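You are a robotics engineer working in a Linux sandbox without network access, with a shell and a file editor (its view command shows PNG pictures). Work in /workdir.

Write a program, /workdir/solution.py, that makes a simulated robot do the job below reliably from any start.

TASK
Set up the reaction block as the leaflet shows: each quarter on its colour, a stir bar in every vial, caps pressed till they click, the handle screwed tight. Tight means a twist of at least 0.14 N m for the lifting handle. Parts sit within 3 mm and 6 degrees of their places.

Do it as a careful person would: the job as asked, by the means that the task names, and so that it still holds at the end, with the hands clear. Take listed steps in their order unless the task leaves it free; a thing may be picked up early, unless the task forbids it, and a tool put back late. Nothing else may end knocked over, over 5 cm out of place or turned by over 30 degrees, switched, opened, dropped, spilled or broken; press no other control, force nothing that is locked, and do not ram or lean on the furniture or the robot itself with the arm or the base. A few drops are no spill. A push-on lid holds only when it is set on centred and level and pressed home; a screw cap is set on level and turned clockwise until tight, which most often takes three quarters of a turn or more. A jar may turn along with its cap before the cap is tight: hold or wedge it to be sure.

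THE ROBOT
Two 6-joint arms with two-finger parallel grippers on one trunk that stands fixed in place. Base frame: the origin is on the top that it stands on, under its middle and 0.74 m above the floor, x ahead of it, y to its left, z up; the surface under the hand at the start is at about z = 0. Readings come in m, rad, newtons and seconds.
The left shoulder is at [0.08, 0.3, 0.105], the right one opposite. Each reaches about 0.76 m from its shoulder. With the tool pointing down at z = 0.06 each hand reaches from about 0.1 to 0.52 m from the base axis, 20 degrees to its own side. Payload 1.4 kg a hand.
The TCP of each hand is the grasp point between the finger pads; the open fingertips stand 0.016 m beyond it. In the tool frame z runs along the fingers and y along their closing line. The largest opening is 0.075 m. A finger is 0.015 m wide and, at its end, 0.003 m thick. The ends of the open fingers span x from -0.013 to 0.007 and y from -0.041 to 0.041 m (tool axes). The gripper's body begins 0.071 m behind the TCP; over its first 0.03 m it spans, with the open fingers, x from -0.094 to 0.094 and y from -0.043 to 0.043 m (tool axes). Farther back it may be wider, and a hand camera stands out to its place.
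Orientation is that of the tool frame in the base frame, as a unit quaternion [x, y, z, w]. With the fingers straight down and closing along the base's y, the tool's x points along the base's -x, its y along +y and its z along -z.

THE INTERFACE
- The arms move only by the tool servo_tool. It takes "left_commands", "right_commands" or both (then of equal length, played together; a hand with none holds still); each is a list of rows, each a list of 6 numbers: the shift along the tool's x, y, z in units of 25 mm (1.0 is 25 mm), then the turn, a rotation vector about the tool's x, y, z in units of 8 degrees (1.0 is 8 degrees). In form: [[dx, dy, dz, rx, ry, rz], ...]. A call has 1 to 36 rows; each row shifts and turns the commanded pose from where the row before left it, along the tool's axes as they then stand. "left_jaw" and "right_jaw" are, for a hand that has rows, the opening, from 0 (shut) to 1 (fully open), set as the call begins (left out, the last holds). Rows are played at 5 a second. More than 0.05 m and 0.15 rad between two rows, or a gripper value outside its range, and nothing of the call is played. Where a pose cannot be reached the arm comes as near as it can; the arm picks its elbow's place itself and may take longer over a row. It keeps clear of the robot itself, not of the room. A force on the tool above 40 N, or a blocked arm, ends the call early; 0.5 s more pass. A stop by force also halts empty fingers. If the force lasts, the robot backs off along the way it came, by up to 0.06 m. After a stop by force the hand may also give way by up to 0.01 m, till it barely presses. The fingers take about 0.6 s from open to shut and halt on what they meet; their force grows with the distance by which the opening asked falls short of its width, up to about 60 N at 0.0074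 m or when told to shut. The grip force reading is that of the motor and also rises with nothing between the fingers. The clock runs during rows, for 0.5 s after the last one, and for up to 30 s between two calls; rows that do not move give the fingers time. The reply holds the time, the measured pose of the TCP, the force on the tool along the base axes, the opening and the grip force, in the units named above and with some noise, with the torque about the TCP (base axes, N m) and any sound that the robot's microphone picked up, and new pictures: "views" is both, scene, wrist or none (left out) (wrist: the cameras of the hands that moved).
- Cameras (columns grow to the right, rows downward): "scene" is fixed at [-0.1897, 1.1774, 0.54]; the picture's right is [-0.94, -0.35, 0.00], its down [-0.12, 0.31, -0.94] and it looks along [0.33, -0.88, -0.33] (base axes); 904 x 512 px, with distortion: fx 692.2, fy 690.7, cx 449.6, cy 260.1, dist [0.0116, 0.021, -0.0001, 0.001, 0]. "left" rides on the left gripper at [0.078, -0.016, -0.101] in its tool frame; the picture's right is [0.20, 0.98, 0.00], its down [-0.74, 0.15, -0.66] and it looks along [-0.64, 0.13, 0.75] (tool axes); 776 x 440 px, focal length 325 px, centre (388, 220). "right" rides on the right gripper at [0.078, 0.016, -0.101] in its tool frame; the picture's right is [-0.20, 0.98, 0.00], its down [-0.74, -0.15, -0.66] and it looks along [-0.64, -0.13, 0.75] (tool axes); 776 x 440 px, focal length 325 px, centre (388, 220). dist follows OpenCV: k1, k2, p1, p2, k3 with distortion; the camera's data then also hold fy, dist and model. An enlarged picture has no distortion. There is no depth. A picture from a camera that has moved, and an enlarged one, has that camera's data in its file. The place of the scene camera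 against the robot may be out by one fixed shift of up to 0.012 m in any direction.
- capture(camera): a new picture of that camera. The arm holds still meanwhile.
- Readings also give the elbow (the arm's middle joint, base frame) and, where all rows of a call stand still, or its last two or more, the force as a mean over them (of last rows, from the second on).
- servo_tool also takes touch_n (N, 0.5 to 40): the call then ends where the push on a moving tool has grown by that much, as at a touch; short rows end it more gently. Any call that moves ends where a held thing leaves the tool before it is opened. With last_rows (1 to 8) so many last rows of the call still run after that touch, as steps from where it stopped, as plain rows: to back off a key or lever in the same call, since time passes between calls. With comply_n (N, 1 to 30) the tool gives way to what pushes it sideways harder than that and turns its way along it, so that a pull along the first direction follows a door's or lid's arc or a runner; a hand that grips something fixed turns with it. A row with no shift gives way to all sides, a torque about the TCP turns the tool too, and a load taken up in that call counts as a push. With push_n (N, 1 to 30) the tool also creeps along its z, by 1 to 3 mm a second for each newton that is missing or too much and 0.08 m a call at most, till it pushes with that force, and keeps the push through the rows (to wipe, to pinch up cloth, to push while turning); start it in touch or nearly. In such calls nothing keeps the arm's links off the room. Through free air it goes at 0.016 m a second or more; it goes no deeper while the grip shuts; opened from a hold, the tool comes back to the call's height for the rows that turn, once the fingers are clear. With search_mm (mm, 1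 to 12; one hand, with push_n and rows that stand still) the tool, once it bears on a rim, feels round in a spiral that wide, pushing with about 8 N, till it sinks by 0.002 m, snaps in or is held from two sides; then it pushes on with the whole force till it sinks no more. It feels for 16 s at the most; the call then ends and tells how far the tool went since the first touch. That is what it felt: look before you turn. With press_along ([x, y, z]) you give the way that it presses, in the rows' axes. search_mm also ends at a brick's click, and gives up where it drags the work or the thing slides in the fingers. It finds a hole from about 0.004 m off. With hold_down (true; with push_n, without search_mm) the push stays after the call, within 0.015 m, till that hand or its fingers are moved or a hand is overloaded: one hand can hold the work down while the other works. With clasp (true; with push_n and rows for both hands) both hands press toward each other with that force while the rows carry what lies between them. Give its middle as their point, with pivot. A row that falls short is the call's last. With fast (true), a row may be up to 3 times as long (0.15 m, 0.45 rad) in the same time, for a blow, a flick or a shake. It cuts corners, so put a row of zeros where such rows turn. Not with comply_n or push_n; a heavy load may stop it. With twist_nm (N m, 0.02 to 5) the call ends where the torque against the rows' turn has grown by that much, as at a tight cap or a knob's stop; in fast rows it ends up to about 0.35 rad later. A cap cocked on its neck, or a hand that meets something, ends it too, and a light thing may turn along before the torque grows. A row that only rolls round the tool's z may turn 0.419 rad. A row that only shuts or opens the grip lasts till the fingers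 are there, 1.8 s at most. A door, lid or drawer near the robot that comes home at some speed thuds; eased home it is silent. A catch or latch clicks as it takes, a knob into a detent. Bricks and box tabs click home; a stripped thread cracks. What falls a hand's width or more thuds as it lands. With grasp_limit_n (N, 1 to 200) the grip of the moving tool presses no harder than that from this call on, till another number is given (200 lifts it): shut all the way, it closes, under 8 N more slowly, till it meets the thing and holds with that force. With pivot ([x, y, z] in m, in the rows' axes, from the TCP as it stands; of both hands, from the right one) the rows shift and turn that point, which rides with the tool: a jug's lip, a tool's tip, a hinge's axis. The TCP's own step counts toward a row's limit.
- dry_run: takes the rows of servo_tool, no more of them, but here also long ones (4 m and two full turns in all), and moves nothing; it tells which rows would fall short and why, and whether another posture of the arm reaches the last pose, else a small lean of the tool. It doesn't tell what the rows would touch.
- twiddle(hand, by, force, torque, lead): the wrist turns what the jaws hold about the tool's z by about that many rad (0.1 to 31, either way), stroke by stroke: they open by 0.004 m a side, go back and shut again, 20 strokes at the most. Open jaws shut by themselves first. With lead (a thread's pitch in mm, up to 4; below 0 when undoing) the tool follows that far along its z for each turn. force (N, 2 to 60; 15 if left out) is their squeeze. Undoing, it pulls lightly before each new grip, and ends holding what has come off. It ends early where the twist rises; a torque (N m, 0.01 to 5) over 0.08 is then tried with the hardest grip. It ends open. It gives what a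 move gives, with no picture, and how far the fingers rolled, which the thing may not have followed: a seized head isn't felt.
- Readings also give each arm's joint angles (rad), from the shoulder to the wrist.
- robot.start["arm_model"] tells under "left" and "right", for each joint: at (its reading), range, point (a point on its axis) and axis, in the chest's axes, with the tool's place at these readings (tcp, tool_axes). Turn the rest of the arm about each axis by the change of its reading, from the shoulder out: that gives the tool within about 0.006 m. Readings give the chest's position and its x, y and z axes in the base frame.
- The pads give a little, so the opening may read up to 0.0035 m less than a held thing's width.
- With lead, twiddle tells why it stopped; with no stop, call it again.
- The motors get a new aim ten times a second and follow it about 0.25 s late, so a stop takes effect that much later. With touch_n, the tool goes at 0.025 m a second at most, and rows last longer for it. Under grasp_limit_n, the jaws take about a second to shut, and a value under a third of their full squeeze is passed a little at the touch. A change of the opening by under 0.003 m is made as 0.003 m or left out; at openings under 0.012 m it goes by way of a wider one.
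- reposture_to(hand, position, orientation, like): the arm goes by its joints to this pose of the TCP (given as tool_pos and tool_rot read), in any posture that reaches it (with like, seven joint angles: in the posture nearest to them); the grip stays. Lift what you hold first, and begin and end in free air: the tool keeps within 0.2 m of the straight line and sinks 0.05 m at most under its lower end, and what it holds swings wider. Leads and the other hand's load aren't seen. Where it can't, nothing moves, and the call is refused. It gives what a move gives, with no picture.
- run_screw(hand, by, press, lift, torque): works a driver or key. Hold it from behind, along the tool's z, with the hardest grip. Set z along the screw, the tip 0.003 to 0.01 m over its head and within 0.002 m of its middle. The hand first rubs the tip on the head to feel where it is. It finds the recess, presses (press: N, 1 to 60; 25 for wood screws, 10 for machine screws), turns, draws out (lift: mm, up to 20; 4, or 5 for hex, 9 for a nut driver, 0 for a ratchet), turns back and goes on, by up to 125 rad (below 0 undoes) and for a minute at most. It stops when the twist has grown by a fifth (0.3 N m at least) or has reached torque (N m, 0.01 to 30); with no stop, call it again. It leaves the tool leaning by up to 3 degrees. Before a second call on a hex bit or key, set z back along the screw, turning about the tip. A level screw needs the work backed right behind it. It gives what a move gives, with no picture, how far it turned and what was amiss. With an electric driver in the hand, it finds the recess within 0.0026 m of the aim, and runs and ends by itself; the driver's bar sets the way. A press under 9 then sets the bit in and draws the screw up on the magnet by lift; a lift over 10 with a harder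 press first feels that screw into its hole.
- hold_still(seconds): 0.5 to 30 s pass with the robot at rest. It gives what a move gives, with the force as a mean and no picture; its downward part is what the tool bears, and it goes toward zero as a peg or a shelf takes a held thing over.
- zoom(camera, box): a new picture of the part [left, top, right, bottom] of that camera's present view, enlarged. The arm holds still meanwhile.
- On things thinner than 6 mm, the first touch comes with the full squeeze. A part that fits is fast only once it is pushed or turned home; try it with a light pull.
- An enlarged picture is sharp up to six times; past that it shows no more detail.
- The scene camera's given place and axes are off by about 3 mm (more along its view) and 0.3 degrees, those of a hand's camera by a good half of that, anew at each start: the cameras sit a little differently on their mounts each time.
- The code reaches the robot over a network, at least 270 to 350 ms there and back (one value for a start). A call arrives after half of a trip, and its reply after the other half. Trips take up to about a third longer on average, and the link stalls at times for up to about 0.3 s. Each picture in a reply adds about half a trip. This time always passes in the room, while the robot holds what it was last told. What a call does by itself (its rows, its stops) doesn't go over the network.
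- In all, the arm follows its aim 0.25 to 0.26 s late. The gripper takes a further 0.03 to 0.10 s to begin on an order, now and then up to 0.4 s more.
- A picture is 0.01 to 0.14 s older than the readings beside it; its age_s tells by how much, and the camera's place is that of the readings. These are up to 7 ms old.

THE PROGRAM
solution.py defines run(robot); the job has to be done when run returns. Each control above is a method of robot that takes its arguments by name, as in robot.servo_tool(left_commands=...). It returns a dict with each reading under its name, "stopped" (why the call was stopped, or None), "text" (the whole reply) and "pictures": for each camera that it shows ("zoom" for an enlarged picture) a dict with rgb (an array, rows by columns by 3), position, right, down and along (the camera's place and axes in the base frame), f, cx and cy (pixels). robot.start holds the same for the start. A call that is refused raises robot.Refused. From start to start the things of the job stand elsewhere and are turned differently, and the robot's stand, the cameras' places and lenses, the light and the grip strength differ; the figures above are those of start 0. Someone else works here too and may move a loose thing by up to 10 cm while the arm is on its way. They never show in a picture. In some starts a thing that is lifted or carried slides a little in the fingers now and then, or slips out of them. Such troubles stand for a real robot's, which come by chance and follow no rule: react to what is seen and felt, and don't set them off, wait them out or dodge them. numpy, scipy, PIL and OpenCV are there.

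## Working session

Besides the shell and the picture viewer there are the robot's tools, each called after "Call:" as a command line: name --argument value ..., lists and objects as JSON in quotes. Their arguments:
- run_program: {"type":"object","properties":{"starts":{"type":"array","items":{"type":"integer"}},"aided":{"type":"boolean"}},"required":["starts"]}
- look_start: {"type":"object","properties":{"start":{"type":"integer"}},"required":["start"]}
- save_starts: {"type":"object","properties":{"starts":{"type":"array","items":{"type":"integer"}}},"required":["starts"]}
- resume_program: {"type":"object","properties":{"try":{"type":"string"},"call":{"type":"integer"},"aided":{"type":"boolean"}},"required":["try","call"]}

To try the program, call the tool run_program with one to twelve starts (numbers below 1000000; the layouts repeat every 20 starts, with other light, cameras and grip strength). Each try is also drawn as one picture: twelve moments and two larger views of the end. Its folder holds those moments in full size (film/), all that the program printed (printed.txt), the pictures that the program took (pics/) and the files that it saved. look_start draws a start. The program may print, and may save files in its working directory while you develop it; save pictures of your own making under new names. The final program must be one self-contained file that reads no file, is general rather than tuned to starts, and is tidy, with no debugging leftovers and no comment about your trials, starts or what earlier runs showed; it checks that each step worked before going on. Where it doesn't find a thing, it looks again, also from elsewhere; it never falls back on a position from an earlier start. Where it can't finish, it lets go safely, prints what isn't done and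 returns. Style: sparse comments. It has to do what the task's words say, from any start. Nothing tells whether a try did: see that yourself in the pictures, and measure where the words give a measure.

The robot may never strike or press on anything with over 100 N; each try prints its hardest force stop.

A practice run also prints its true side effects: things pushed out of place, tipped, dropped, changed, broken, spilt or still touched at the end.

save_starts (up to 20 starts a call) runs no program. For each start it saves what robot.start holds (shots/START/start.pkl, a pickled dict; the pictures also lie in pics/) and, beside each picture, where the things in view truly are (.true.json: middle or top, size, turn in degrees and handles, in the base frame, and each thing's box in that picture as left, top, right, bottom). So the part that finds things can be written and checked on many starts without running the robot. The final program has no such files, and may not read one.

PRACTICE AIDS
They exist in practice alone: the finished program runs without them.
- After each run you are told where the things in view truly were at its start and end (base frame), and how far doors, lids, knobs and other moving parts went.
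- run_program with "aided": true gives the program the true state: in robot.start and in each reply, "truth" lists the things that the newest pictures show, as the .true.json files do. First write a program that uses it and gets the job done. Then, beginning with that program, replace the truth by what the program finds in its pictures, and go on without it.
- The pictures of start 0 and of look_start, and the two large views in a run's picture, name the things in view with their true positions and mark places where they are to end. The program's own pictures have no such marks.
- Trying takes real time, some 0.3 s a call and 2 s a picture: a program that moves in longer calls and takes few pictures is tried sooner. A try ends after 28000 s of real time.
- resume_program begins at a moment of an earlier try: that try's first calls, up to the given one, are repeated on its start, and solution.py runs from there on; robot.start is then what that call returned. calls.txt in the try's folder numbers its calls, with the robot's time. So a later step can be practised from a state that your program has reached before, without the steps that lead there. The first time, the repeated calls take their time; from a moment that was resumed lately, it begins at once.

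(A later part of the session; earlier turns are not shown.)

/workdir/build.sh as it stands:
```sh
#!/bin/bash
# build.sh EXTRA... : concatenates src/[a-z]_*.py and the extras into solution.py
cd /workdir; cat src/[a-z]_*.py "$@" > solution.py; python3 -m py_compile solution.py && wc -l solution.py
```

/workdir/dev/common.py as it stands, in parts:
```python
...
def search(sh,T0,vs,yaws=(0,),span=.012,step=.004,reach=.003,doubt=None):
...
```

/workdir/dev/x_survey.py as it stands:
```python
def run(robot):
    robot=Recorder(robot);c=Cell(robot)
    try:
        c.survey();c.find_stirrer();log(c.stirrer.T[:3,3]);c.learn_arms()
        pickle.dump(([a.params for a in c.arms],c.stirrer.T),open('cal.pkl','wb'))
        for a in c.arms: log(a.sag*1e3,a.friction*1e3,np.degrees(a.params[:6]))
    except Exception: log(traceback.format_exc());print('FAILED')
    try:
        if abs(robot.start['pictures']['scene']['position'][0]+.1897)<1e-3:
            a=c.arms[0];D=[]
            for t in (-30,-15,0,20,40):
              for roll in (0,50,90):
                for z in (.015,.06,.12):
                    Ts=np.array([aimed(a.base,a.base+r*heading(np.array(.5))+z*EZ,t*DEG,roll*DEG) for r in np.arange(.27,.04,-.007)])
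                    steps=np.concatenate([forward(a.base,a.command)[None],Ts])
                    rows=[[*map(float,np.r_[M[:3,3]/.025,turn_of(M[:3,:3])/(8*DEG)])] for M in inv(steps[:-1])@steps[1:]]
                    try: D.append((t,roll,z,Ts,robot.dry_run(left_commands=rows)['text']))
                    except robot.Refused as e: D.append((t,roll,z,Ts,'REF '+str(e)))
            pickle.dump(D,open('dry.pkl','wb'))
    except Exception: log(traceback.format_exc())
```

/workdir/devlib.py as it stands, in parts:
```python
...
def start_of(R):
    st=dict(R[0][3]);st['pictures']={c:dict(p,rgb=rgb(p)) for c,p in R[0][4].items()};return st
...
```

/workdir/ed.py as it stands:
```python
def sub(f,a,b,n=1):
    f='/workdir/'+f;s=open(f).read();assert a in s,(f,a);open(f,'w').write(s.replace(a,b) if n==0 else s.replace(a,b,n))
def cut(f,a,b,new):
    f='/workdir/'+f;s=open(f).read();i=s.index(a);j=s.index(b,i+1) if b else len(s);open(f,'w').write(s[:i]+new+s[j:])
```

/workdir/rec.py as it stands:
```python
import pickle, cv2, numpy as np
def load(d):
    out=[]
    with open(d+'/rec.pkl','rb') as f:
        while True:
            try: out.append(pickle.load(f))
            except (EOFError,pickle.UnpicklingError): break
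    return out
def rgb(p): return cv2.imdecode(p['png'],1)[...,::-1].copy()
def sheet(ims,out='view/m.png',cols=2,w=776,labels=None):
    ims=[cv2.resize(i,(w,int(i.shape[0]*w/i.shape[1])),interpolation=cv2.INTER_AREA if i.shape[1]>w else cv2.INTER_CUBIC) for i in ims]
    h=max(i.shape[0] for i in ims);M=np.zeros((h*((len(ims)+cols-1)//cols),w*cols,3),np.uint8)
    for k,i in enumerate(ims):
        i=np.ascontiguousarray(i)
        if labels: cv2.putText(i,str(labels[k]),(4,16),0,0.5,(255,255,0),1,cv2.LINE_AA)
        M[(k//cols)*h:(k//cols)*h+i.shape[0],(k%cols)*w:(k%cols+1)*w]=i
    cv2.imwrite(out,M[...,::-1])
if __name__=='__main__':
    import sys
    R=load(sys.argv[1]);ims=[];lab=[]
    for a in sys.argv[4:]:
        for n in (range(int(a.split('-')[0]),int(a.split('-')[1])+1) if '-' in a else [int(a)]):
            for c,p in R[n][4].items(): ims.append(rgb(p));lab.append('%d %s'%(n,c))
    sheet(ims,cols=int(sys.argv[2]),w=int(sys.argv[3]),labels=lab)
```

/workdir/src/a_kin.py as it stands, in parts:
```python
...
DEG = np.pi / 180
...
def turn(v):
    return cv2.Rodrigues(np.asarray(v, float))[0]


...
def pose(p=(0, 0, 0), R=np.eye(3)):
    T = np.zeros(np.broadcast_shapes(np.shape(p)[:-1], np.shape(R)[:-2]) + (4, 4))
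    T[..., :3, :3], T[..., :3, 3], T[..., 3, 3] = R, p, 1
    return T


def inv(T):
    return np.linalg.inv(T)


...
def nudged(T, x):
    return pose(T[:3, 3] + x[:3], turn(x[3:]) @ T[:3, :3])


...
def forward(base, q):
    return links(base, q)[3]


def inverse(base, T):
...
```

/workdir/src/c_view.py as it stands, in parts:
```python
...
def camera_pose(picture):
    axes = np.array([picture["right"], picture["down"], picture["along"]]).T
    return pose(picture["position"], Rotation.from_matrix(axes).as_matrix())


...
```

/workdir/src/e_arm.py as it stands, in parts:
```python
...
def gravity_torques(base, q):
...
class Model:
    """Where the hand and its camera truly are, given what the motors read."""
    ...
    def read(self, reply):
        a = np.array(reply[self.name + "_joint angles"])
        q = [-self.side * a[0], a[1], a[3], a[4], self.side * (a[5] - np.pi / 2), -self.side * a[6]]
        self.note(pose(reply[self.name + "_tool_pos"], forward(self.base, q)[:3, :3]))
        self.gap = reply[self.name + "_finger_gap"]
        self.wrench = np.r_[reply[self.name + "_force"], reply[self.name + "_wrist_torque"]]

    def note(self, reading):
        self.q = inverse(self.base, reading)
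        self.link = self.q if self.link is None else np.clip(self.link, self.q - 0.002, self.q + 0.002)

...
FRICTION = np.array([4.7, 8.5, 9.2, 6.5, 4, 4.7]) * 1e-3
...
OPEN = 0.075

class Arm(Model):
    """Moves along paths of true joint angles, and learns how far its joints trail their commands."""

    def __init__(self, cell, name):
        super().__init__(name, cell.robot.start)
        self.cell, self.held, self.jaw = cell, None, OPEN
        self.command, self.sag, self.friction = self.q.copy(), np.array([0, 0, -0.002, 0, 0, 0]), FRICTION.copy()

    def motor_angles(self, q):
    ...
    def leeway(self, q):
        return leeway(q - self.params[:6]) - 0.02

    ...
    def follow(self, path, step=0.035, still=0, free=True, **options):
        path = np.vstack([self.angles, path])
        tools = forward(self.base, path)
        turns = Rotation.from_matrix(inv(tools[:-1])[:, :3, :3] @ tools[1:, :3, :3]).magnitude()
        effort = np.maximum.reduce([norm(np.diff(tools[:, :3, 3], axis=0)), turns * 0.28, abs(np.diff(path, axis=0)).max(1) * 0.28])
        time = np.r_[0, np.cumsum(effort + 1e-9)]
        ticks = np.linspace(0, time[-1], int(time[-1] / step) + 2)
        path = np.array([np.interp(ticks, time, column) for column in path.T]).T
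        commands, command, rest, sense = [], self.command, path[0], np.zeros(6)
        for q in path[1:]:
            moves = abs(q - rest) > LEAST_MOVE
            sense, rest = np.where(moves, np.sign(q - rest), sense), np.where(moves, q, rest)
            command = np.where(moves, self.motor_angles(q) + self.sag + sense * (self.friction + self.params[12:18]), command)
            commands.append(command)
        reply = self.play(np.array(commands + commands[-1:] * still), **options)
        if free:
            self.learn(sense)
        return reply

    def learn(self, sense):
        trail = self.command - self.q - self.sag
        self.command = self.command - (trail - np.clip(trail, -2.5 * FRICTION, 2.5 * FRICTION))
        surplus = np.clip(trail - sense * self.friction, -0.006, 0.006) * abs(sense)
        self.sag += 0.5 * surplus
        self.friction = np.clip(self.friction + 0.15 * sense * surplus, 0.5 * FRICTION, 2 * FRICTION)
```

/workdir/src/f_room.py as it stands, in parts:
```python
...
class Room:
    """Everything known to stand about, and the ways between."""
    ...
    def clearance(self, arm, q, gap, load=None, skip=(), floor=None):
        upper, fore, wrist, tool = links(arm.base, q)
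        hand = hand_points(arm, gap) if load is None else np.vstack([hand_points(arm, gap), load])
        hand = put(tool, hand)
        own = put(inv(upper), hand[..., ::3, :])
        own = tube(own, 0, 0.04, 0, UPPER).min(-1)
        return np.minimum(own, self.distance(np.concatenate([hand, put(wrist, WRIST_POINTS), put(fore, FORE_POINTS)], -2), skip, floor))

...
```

```bash
cd /workdir && cat runs/008_start0/log.txt runs/008_start14/log.txt | cut -c1-200; python3 rec.py runs/008_start0 4 480 1-34
```

```text
[32 52 cpu3] [0.243 0.036 0.   ]
[34 58 cpu3] cal left True 0.7605 216 [-1.003  0.029  1.48   1.459  0.006 -0.036]
[34 58 cpu3] [0.148]
[36 62 cpu3] cal left True 0.854 202 [-1.056 -1.145  2.526  0.803  0.086 -1.457]
[38 65 cpu3] cal left True 0.8265 215 [-0.394 -0.429  2.165  0.951 -0.625 -0.873]
[38 65 cpu3] [1.126 1.072 0.841]
[40 71 cpu4] cal left True 0.8066 210 [-1.093 -0.297  2.02   0.986  0.055  1.278]
[42 74 cpu4] cal left True 0.8484 194 [-0.935 -0.968  2.38   0.945 -0.019  1.415]
[42 74 cpu4] [1.46  0.909 0.532 3.903 2.272]
[45 85 cpu4] cal right True 0.8202 216 [ 1.064  0.257  1.225  1.486 -0.005  0.029]
[45 85 cpu5] [1.398 0.875 0.55  3.812 2.258 0.078]
[47 89 cpu5] cal right True 0.8683 203 [ 0.352 -0.661  2.423  0.739  0.823  0.832]
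[49 96 cpu5] cal right True 0.8834 216 [ 1.031 -0.406  1.929  1.095  0.004 -1.403]
[49 96 cpu5] [1.268 0.949 0.669 3.805 2.299 1.238 0.766 1.033]
[51 102 cpu6] cal right True 0.8787 215 [0.67  0.037 1.785 1.02  0.447 1.03 ]
[53 109 cpu6] cal right True 0.7371 209 [ 1.132  0.073  1.623  1.185 -0.025 -1.302]
[53 109 cpu6] [1.151 0.888 0.667 3.712 2.321 1.025 0.983 1.07  1.193 1.378]
[53 109 cpu6] [-0.664 13.533 -9.845  5.668  5.483  2.423] [ 2.838  5.858 12.17   8.2    4.977  9.4  ] [-0.192 -0.569 -0.532 -2.079 -0.026  0.799]
[53 109 cpu6] [ 2.13  -2.097  2.568  1.688  0.914 -3.968] [5.276 7.577 6.075 4.157 6.643 4.471] [-0.088  0.423 -0.629 -1.694 -0.234 -0.72 ]
[32 51 cpu3] [0.344 0.015 0.   ]
[34 56 cpu3] cal left True 0.7959 212 [-0.814  0.22   1.288  1.373  0.007 -0.026]
[34 56 cpu3] [0.058]
[36 60 cpu3] cal left True 0.853 210 [-0.815 -0.897  2.515  0.564  0.04  -1.424]
[38 67 cpu4] cal left True 0.8568 175 [-0.222 -0.387  2.097  0.969 -0.62   1.904]
[38 67 cpu4] [1.081 1.117 0.726]
[40 74 cpu4] cal left True 0.8214 217 [-0.72  -0.229  1.877  0.97  -0.023 -1.356]
[42 80 cpu4] cal left True 0.8991 206 [-1.368 -0.498  2.241  0.886  0.689  0.851]
[42 80 cpu4] [0.861 1.265 1.051 1.242 1.562]
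[45 91 cpu5] cal right True 0.7198 214 [ 0.9    0.347  1.129  1.404 -0.007  0.027]
[45 91 cpu5] [0.774 1.208 0.924 1.17  1.351 0.175]
[47 95 cpu5] cal right True 0.8483 199 [ 0.92  -0.737  2.478  0.44  -0.037  1.422]
[49 101 cpu5] cal right True 0.8429 211 [ 1.297 -0.206  1.902  1.002 -0.53  -0.997]
[49 101 cpu6] [0.689 1.191 1.04  0.881 1.269 2.832 1.216 2.138]
[51 108 cpu6] cal right True 0.8158 216 [ 0.514 -0.046  1.83   0.879  0.5    1.066]
[53 114 cpu6] cal right True 0.8295 208 [ 0.508  0.041  1.544  1.256  0.446 -1.76 ]
[53 114 cpu6] [0.906 1.505 1.299 0.871 1.315 1.863 2.184 1.839 1.17  3.178]
[53 114 cpu6] [-0.591  0.765 -1.177 -3.705 -0.876  3.617] [2.945 5.779 9.24  7.723 5.772 7.51 ] [-1.059  0.078 -0.62   1.307  1.221 -0.597]
[53 114 cpu6] [-1.67   4.795 -3.96   1.49  -1.063  1.157] [ 2.35   7.515 10.837  6.852  5.808  7.774] [-0.864  0.445  0.186  2.424  0.958 -2.155]
```

View /workdir/view/m.png

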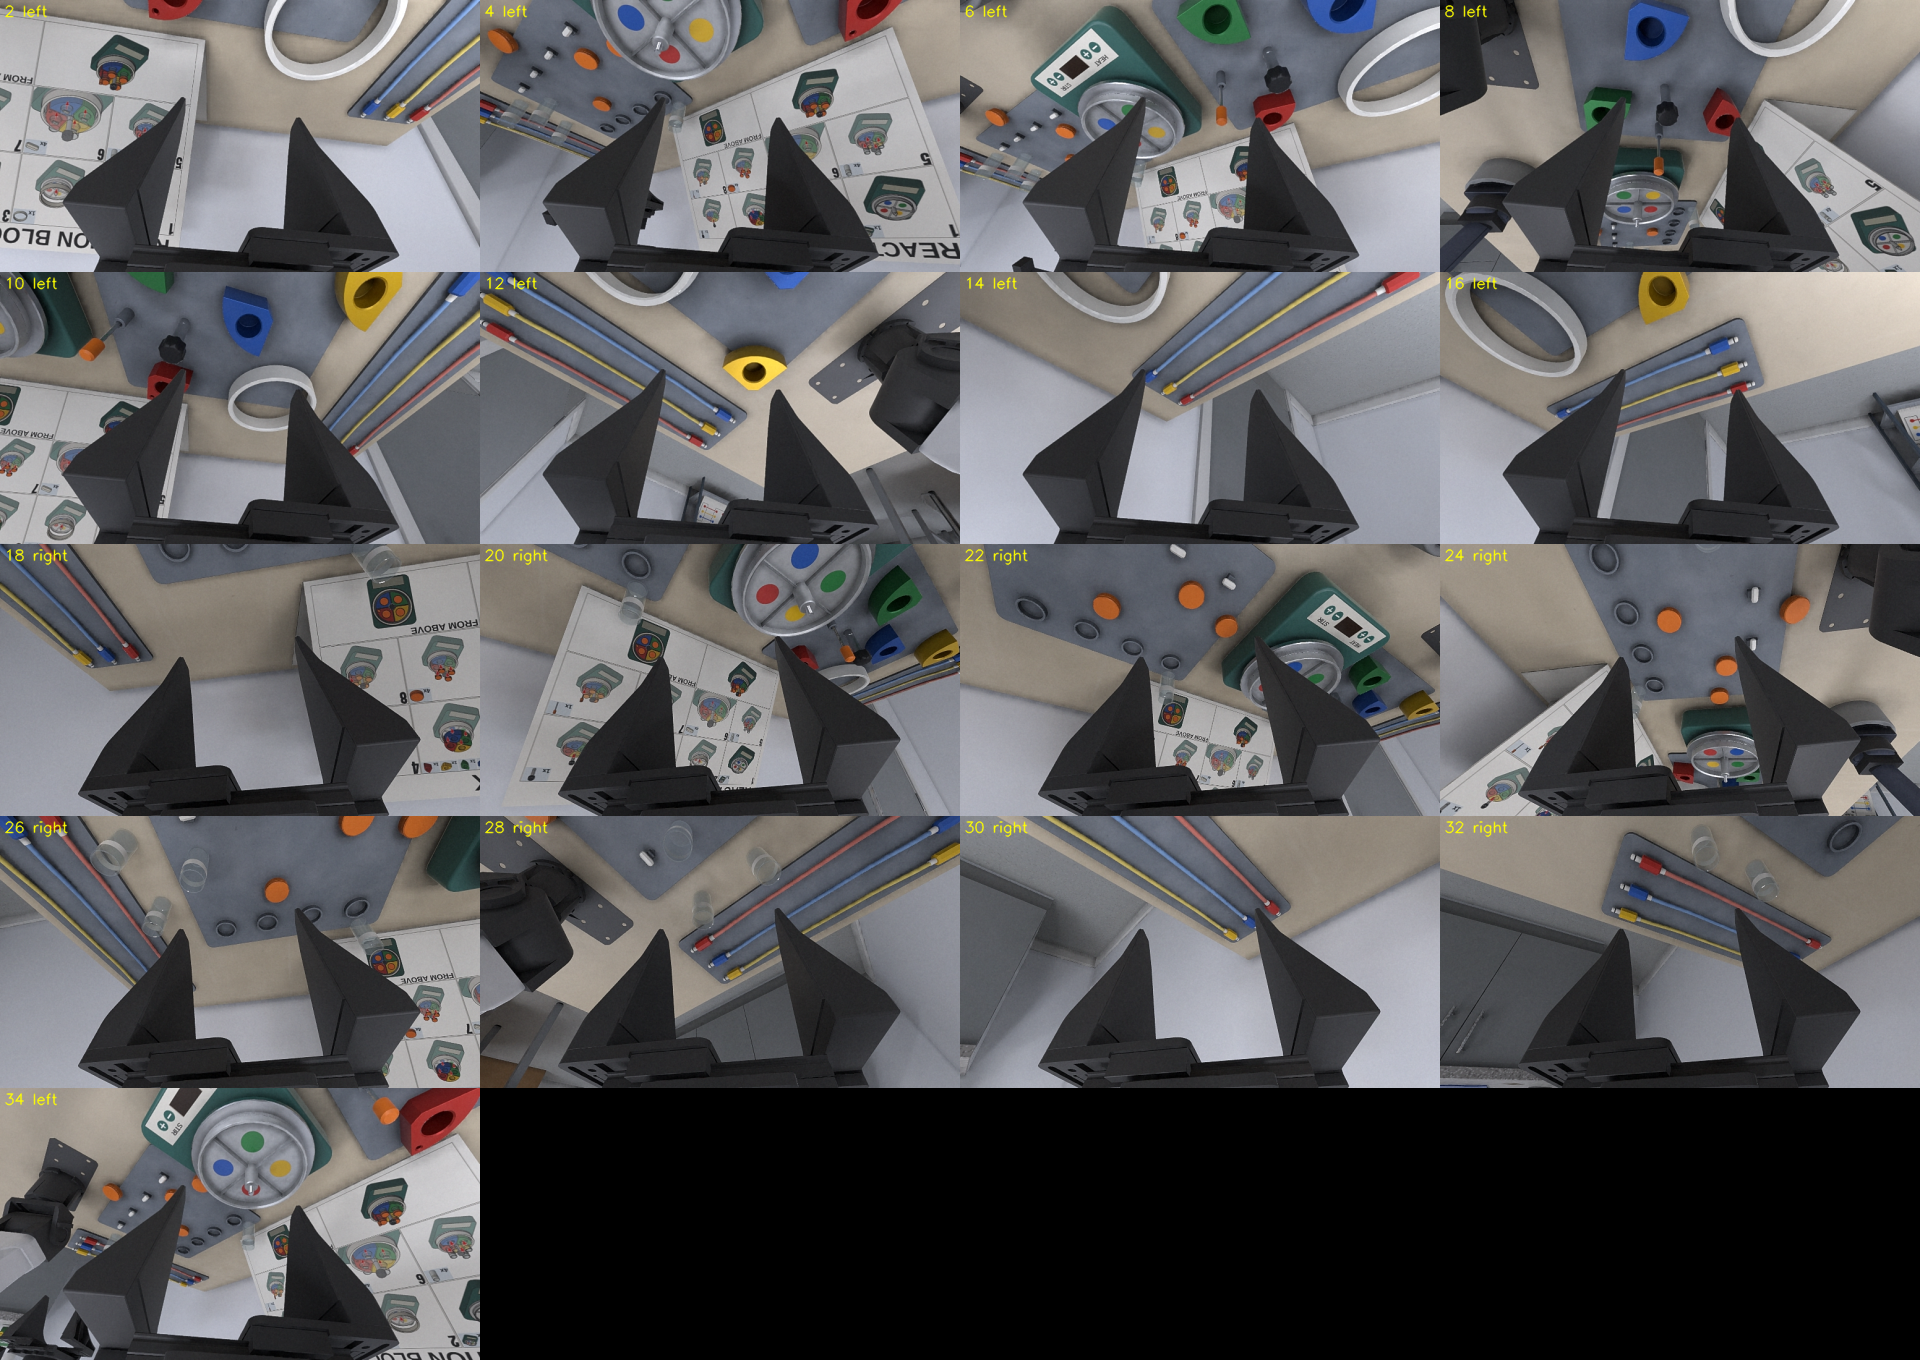

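```bash
cd /workdir && cat > dev/lead.py <<'E'
import sys;sys.path.insert(0,'/workdir')
from devlib import *
for d in sys.argv[1:]:
  R=load(d);st=start_of(R)
  for h in ('left','right'):
    m=Model(h,st);C=forward(m.base,m.q);C0=C;D=[]
    for n,name,k,r,pics in R[1:]:
        if name=='servo_tool' and h+'_commands' in k and 'refused' not in r:
            Ts=[C]
            for row in k[h+'_commands']: C=C@pose(np.array(row[:3])*.025,turn(np.array(row[3:])*8*DEG));Ts.append(C)
            q=inverse(m.base,np.array(Ts));dq=np.diff(q,axis=0);s=np.zeros(6)
            for x in dq: s=np.where(abs(x)>.001,np.sign(x),s)
            m.read(r);D.append((C,m.q,s,gravity_torques(m.base,m.q),n,r['text']))
    def f(x):
        E=nudged(C0,x[:6])@inv(C0)
        return np.r_[np.array([(inverse(m.base,E@C)-q-s*x[6:12]-x[12:18])*abs(s) for C,q,s,g,n,t in D]).ravel(),x[12:18]*.2]
    r=least_squares(f,np.zeros(18),x_scale=.005,loss='soft_l1',f_scale=.002)
    print(d,h,'cmd0',(nudged(C0,r.x[:6]))[:3,3]*1e3,'fr',r.x[6:12]*1e3,'sag',r.x[12:]*1e3);res=f(r.x)[:-6].reshape(-1,6)*1e3;print('   rms',res.std(0),'max',abs(res).max(0),[x[4] for x in D if 'reach' in x[5]])
E
python3 dev/lead.py runs/008_start0 runs/008_start14; python3 - <<'E'
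import pickle,re,numpy as np
D=pickle.load(open('/workdir/runs/008_start0/dry.pkl','rb'))
print(D[0][4][:600]);print(D[20][4][:600])
E
```

```text
runs/008_start0 left cmd0 [394.13 295.6  111.63] fr [ 0.88  5.71 11.44  6.39  3.11 12.4 ] sag [ 0.    2.23  1.78 -3.82 -0.23 -1.68]
   rms [8.28 3.79 3.08 3.79 7.31 7.83] max [21.81  8.82  8.    8.84 21.35 22.28] []
runs/008_start0 right cmd0 [ 394.98 -295.25  119.86] fr [2.63 8.6  7.11 5.2  6.28 7.22] sag [ 0.   -2.97  3.27 -2.45 -0.57  1.69]
   rms [4.55 3.89 6.23 3.92 3.28 4.75] max [ 9.16  9.08 13.44 10.11  6.15  9.82] []
runs/008_start14 left cmd0 [396.56 295.57 112.71] fr [4.43 6.48 8.66 6.37 4.45 5.78] sag [ 0.   -0.98 -0.92  0.02 -1.25  2.8 ]
   rms [2.01 3.22 2.63 3.32 3.1  3.36] max [4.31 7.8  6.65 7.68 7.67 9.44] []
runs/008_start14 right cmd0 [ 397.95 -295.24  118.14] fr [5.64 7.69 9.34 6.17 5.82 7.7 ] sag [ 0.   -3.98  6.93 -4.73 -0.27 -0.14]
   rms [2.16 4.04 3.68 2.81 3.   3.32] max [4.83 9.77 9.72 5.69 6.57 7.3 ] []
left hand would fall short: row 26, 27, 28, 29, 30, 31, 32, 33 (row 26: the arm would meet the robot's body; short by 0.01 m and 0.0 rad; no clear posture reaches the last pose from here)
left hand would fall short: row 28, 29, 30, 31, 32, 33 (row 28: the arm would meet the robot's body; short by 0.003 m and 0.0 rad; no clear posture reaches the last pose from here)
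```

```bash
cd /workdir && python3 - <<'E'
from devlib import *
import re
R=load('runs/008_start0');st=start_of(R);h='left'
m=Model(h,st);C=forward(m.base,m.q);t0=0
for n,name,k,r,pics in R[1:]:
    if name=='servo_tool' and h+'_commands' in k:
        Ts=[C]
        for row in k[h+'_commands']: C=C@pose(np.array(row[:3])*.025,turn(np.array(row[3:])*8*DEG));Ts.append(C)
        q=inverse(m.base,np.array(Ts));m.read(r)
        print(n,len(Ts)-1,'%.1f'%(r['clock']-t0),(q[-1]-m.q)*1e3,np.sign(q[-1]-q[-2]),q[-1],r['text'][:0])
    if 'clock' in r:t0=r['clock']
    if name=='capture' and k['camera']==h:
        q0=m.q;m.note(camera_pose(pics[h])@inv(m.mount));print('     moved on',(m.q-q0)*1e3)
D=pickle.load(open('/workdir/runs/008_start0/dry.pkl','rb'))
c=Room();c.ground=-1;a=Model('left',st)
for t,roll,z,Ts,txt in D:
    mm=re.search(r'row (\d+): ([^;]*)',txt);q=inverse(a.base,Ts);cl=c.clearance(a,q,OPEN);rs=np.arange(.27,.04,-.007)
    if mm: i=int(mm[1])-1;print('(%d %d %.3f: r%.3f %s lee%.2f cl%.0f)'%(t,roll,z,rs[i],mm[2][:3]+mm[2][-4:],leeway(q[i]),cl[i]*1e3),end=' ')
    else: print('(%d %d %.3f ok cl%.0f)'%(t,roll,z,cl[-1]*1e3),end=' ')
E
```

```text
1 3 1.5 [ 2.46 -5.55  4.41  7.24 -0.82 12.82] [-1. -1.  1. -1.  1.  1.] [-0.06  0.1   1.43  1.38  0.    0.01] 
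     moved on [ 0.81 -0.11 -1.14  1.37 -2.25  0.38]
3 7 2.9 [ -7.37   0.3  -11.49   8.1    3.15 -11.25] [-1. -1. -1.  1. -1. -1.] [-0.79  0.08  1.4   1.4  -0.01  0.01] 
     moved on [ 1.59 -1.52  2.26  1.24 -0.5  -0.66]
5 4 2.2 [ -3.4   -2.18   8.84   8.65   0.86 -14.6 ] [ 1. -1.  1.  1.  1. -1.] [-0.73 -0.31  1.85  1.49  0.   -0.01] 
     moved on [ 6.9  -2.81  1.48  3.12 -0.76  4.67]
7 11 3.7 [ 7.62  2.42  1.07  9.    1.23 11.04] [1. 1. 1. 1. 1. 1.] [-0.23 -0.29  1.89  1.5   0.02  1.34] 
     moved on [ 4.96 -0.93  1.01 -1.07  2.35  3.48]
9 13 4.1 [  0.81  -1.86 -15.53   5.36  -2.3  -12.24] [ 1. -1. -1. -1.  1. -1.] [ 0.01 -0.32  1.86  1.5  -0.   -0.  ] 
     moved on [ 0.88  1.8   0.07 -0.3  -0.71  1.8 ]
11 17 4.9 [ -7.16   7.04 -15.7   -1.96  -3.03 -14.59] [ 1.  1. -1. -1.  1. -1.] [ 0.67 -0.29  1.86  1.49 -0.02 -1.35] 
     moved on [-2.15  3.5  -1.04 -2.9  -2.71 -1.37]
13 12 4.0 [  0.62  18.04 -22.82  -2.56   1.7   13.51] [-1.  1. -1. -1.  1.  1.] [0.6  0.11 1.41 1.38 0.   0.  ] 
     moved on [-1.32 -0.47  1.57 -0.91 -0.9  -3.07]
15 5 2.5 [-2.33 -1.47  3.26  9.94 -0.96  7.54] [ 1. -1.  1.  1.  1.  1.] [ 0.88 -0.31  1.84  1.48  0.    0.02] 
     moved on [-1.77 -0.01 -0.31  1.22 -1.38 -2.14]
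33 16 5.5 [  6.22   8.04 -19.41   1.49   4.15   2.61] [-1.  1. -1. -1. -1. -1.] [-1.02  0.03  1.47  1.46  0.01 -0.05] 
     moved on [ 2.71 -5.77  4.68 -0.06 -1.51  3.  ]
35 13 4.3 [-14.06  -0.36   2.67  -6.32  24.54 -15.56] [-1. -1.  1. -1.  1. -1.] [-1.07 -1.15  2.53  0.85  0.09 -1.48] 
37 6 2.8 [ 11.62  16.28 -22.13  19.02 -18.84  14.54] [ 1.  1. -1.  1. -1.  1.] [-0.38 -0.42  2.15  1.   -0.64 -0.87] 
39 23 6.4 [ -4.38   7.55 -17.21  11.96   4.14  10.05] [-1.  1. -1.  1.  1.  1.] [-1.1  -0.28  2.    1.03  0.06  1.27] 
41 6 3.0 [21.39 -3.09  4.28 -5.4  -5.63 15.7 ] [ 1. -1.  1. -1. -1.  1.] [-0.93 -0.96  2.39  0.98 -0.03  1.41] 
43 24 6.6 [  1.1   10.91 -20.62  16.83   3.81  -8.09] [ 1.  1. -1.  1.  1. -1.] [ 0.73 -0.29  1.73  1.45 -0.01 -0.01] 
(-30 0 0.015: r0.095 thebody lee0.39 cl-9) (-30 0 0.060: r0.270 joider) lee-0.06 cl30) (-30 0 0.120: r0.270 joider) lee-0.27 cl30) (-30 50 0.015: r0.060 thebody lee0.38 cl-19) (-30 50 0.060: r0.270 joider) lee-0.05 cl30) (-30 50 0.120: r0.270 joider) lee-0.27 cl30) (-30 90 0.015: r0.088 thebody lee0.31 cl-5) (-30 90 0.060: r0.270 joider) lee-0.05 cl30) (-30 90 0.120: r0.270 joider) lee-0.27 cl30) (-15 0 0.015: r0.130 thebody lee0.50 cl2) (-15 0 0.060: r0.102 thebody lee0.28 cl-14) (-15 0 0.120: r0.270 joider) lee-0.03 cl30) (-15 50 0.015: r0.081 thebody lee0.43 cl-3) (-15 50 0.060: r0.088 thebody lee0.24 cl3) (-15 50 0.120: r0.270 joider) lee-0.02 cl30) (-15 90 0.015: r0.102 thebody lee0.41 cl5) (-15 90 0.060: r0.102 thebody lee0.19 cl1) (-15 90 0.120: r0.144 joider) lee-0.01 cl30) (0 0 0.015: r0.158 thebody lee0.57 cl11) (0 0 0.060: r0.137 thebody lee0.42 cl-5) (0 0 0.120: r0.081 thebody lee0.07 cl-12) (0 50 0.015: r0.116 thebody lee0.40 cl8) (0 50 0.060: r0.102 thebody lee0.33 cl-3) (0 50 0.120: r0.095 thebody lee0.07 cl7) (0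 90 0.015: r0.116 thebody lee0.34 cl2) (0 90 0.060: r0.123 thebody lee0.32 cl7) (0 90 0.120: r0.102 thebody lee0.03 cl-0) (20 0 0.015: r0.193 thebody lee0.41 cl14) (20 0 0.060: r0.186 thebody lee0.55 cl7) (20 0 0.120: r0.116 thebody lee0.27 cl-10) (20 50 0.015: r0.151 thebody lee0.27 cl8) (20 50 0.060: r0.130 thebody lee0.39 cl-5) (20 50 0.120: r0.095 thebody lee0.17 cl-3) (20 90 0.015: r0.123 thebody lee0.17 cl-11) (20 90 0.060: r0.144 thebody lee0.36 cl10) (20 90 0.120: r0.109 thebody lee0.14 cl-7) (40 0 0.015: r0.186 thebody lee0.13 cl-12) (40 0 0.060: r0.207 thebody lee0.33 cl9) (40 0 0.120: r0.193 thebody lee0.37 cl-0) (40 50 0.015: r0.207 thebody lee0.12 cl30) (40 50 0.060: r0.172 thebody lee0.19 cl5) (40 50 0.120: r0.137 thebody lee0.12 cl-5) (40 90 0.015: r0.179 thebody lee0.00 cl-3) (40 90 0.060: r0.144 thebody lee0.01 cl-0) (40 90 0.120: r0.137 thebody lee0.11 cl-7) 
```

```bash
cd /workdir && python3 - <<'E'
from ed import *
sub('src/e_arm.py','''        ticks = np.linspace(0, time[-1], int(time[-1] / step) + 2)
''','''        ticks = eased(time[-1], step)
''')
sub('src/e_arm.py','''class Arm(Model):''','''def eased(length, step):
    """Marks along a way, with the steps short at its start and shorter still at its end."""
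    for n in itertools.count(1):
        steps = np.minimum(step, np.minimum(0.014 * np.arange(1, n + 1), 0.003 * 2.3 ** np.arange(n)[::-1].clip(0, 9)))
        if steps.sum() >= length:
            return np.r_[0, np.cumsum(steps)] * length / steps.sum()


class Arm(Model):''')
cut('src/e_arm.py','    def learn(self',None,'''    def learn(self, sense):
        trail = self.command - self.q - self.sag
        self.command = self.command - (trail - np.clip(trail, -FRICTION - 0.015, FRICTION + 0.015))
        surplus = np.clip(trail - sense * self.friction, -0.005, 0.005) * abs(sense)
        self.sag += 0.5 * surplus
        self.friction = np.clip(self.friction + 0.15 * sense * surplus, 0.5 * FRICTION, 1.6 * FRICTION)


''')
cut('dev/x_survey.py','    try:\n        if abs(robot.start',None,'')
E
./build.sh src/dbg.py dev/x_survey.py; df -h /workdir | tail -1; du -sh runs/008_start0
```

```text
969 solution.py
/dev/vda        252G  2.1G   80G   3% /
34M	runs/008_start0
```

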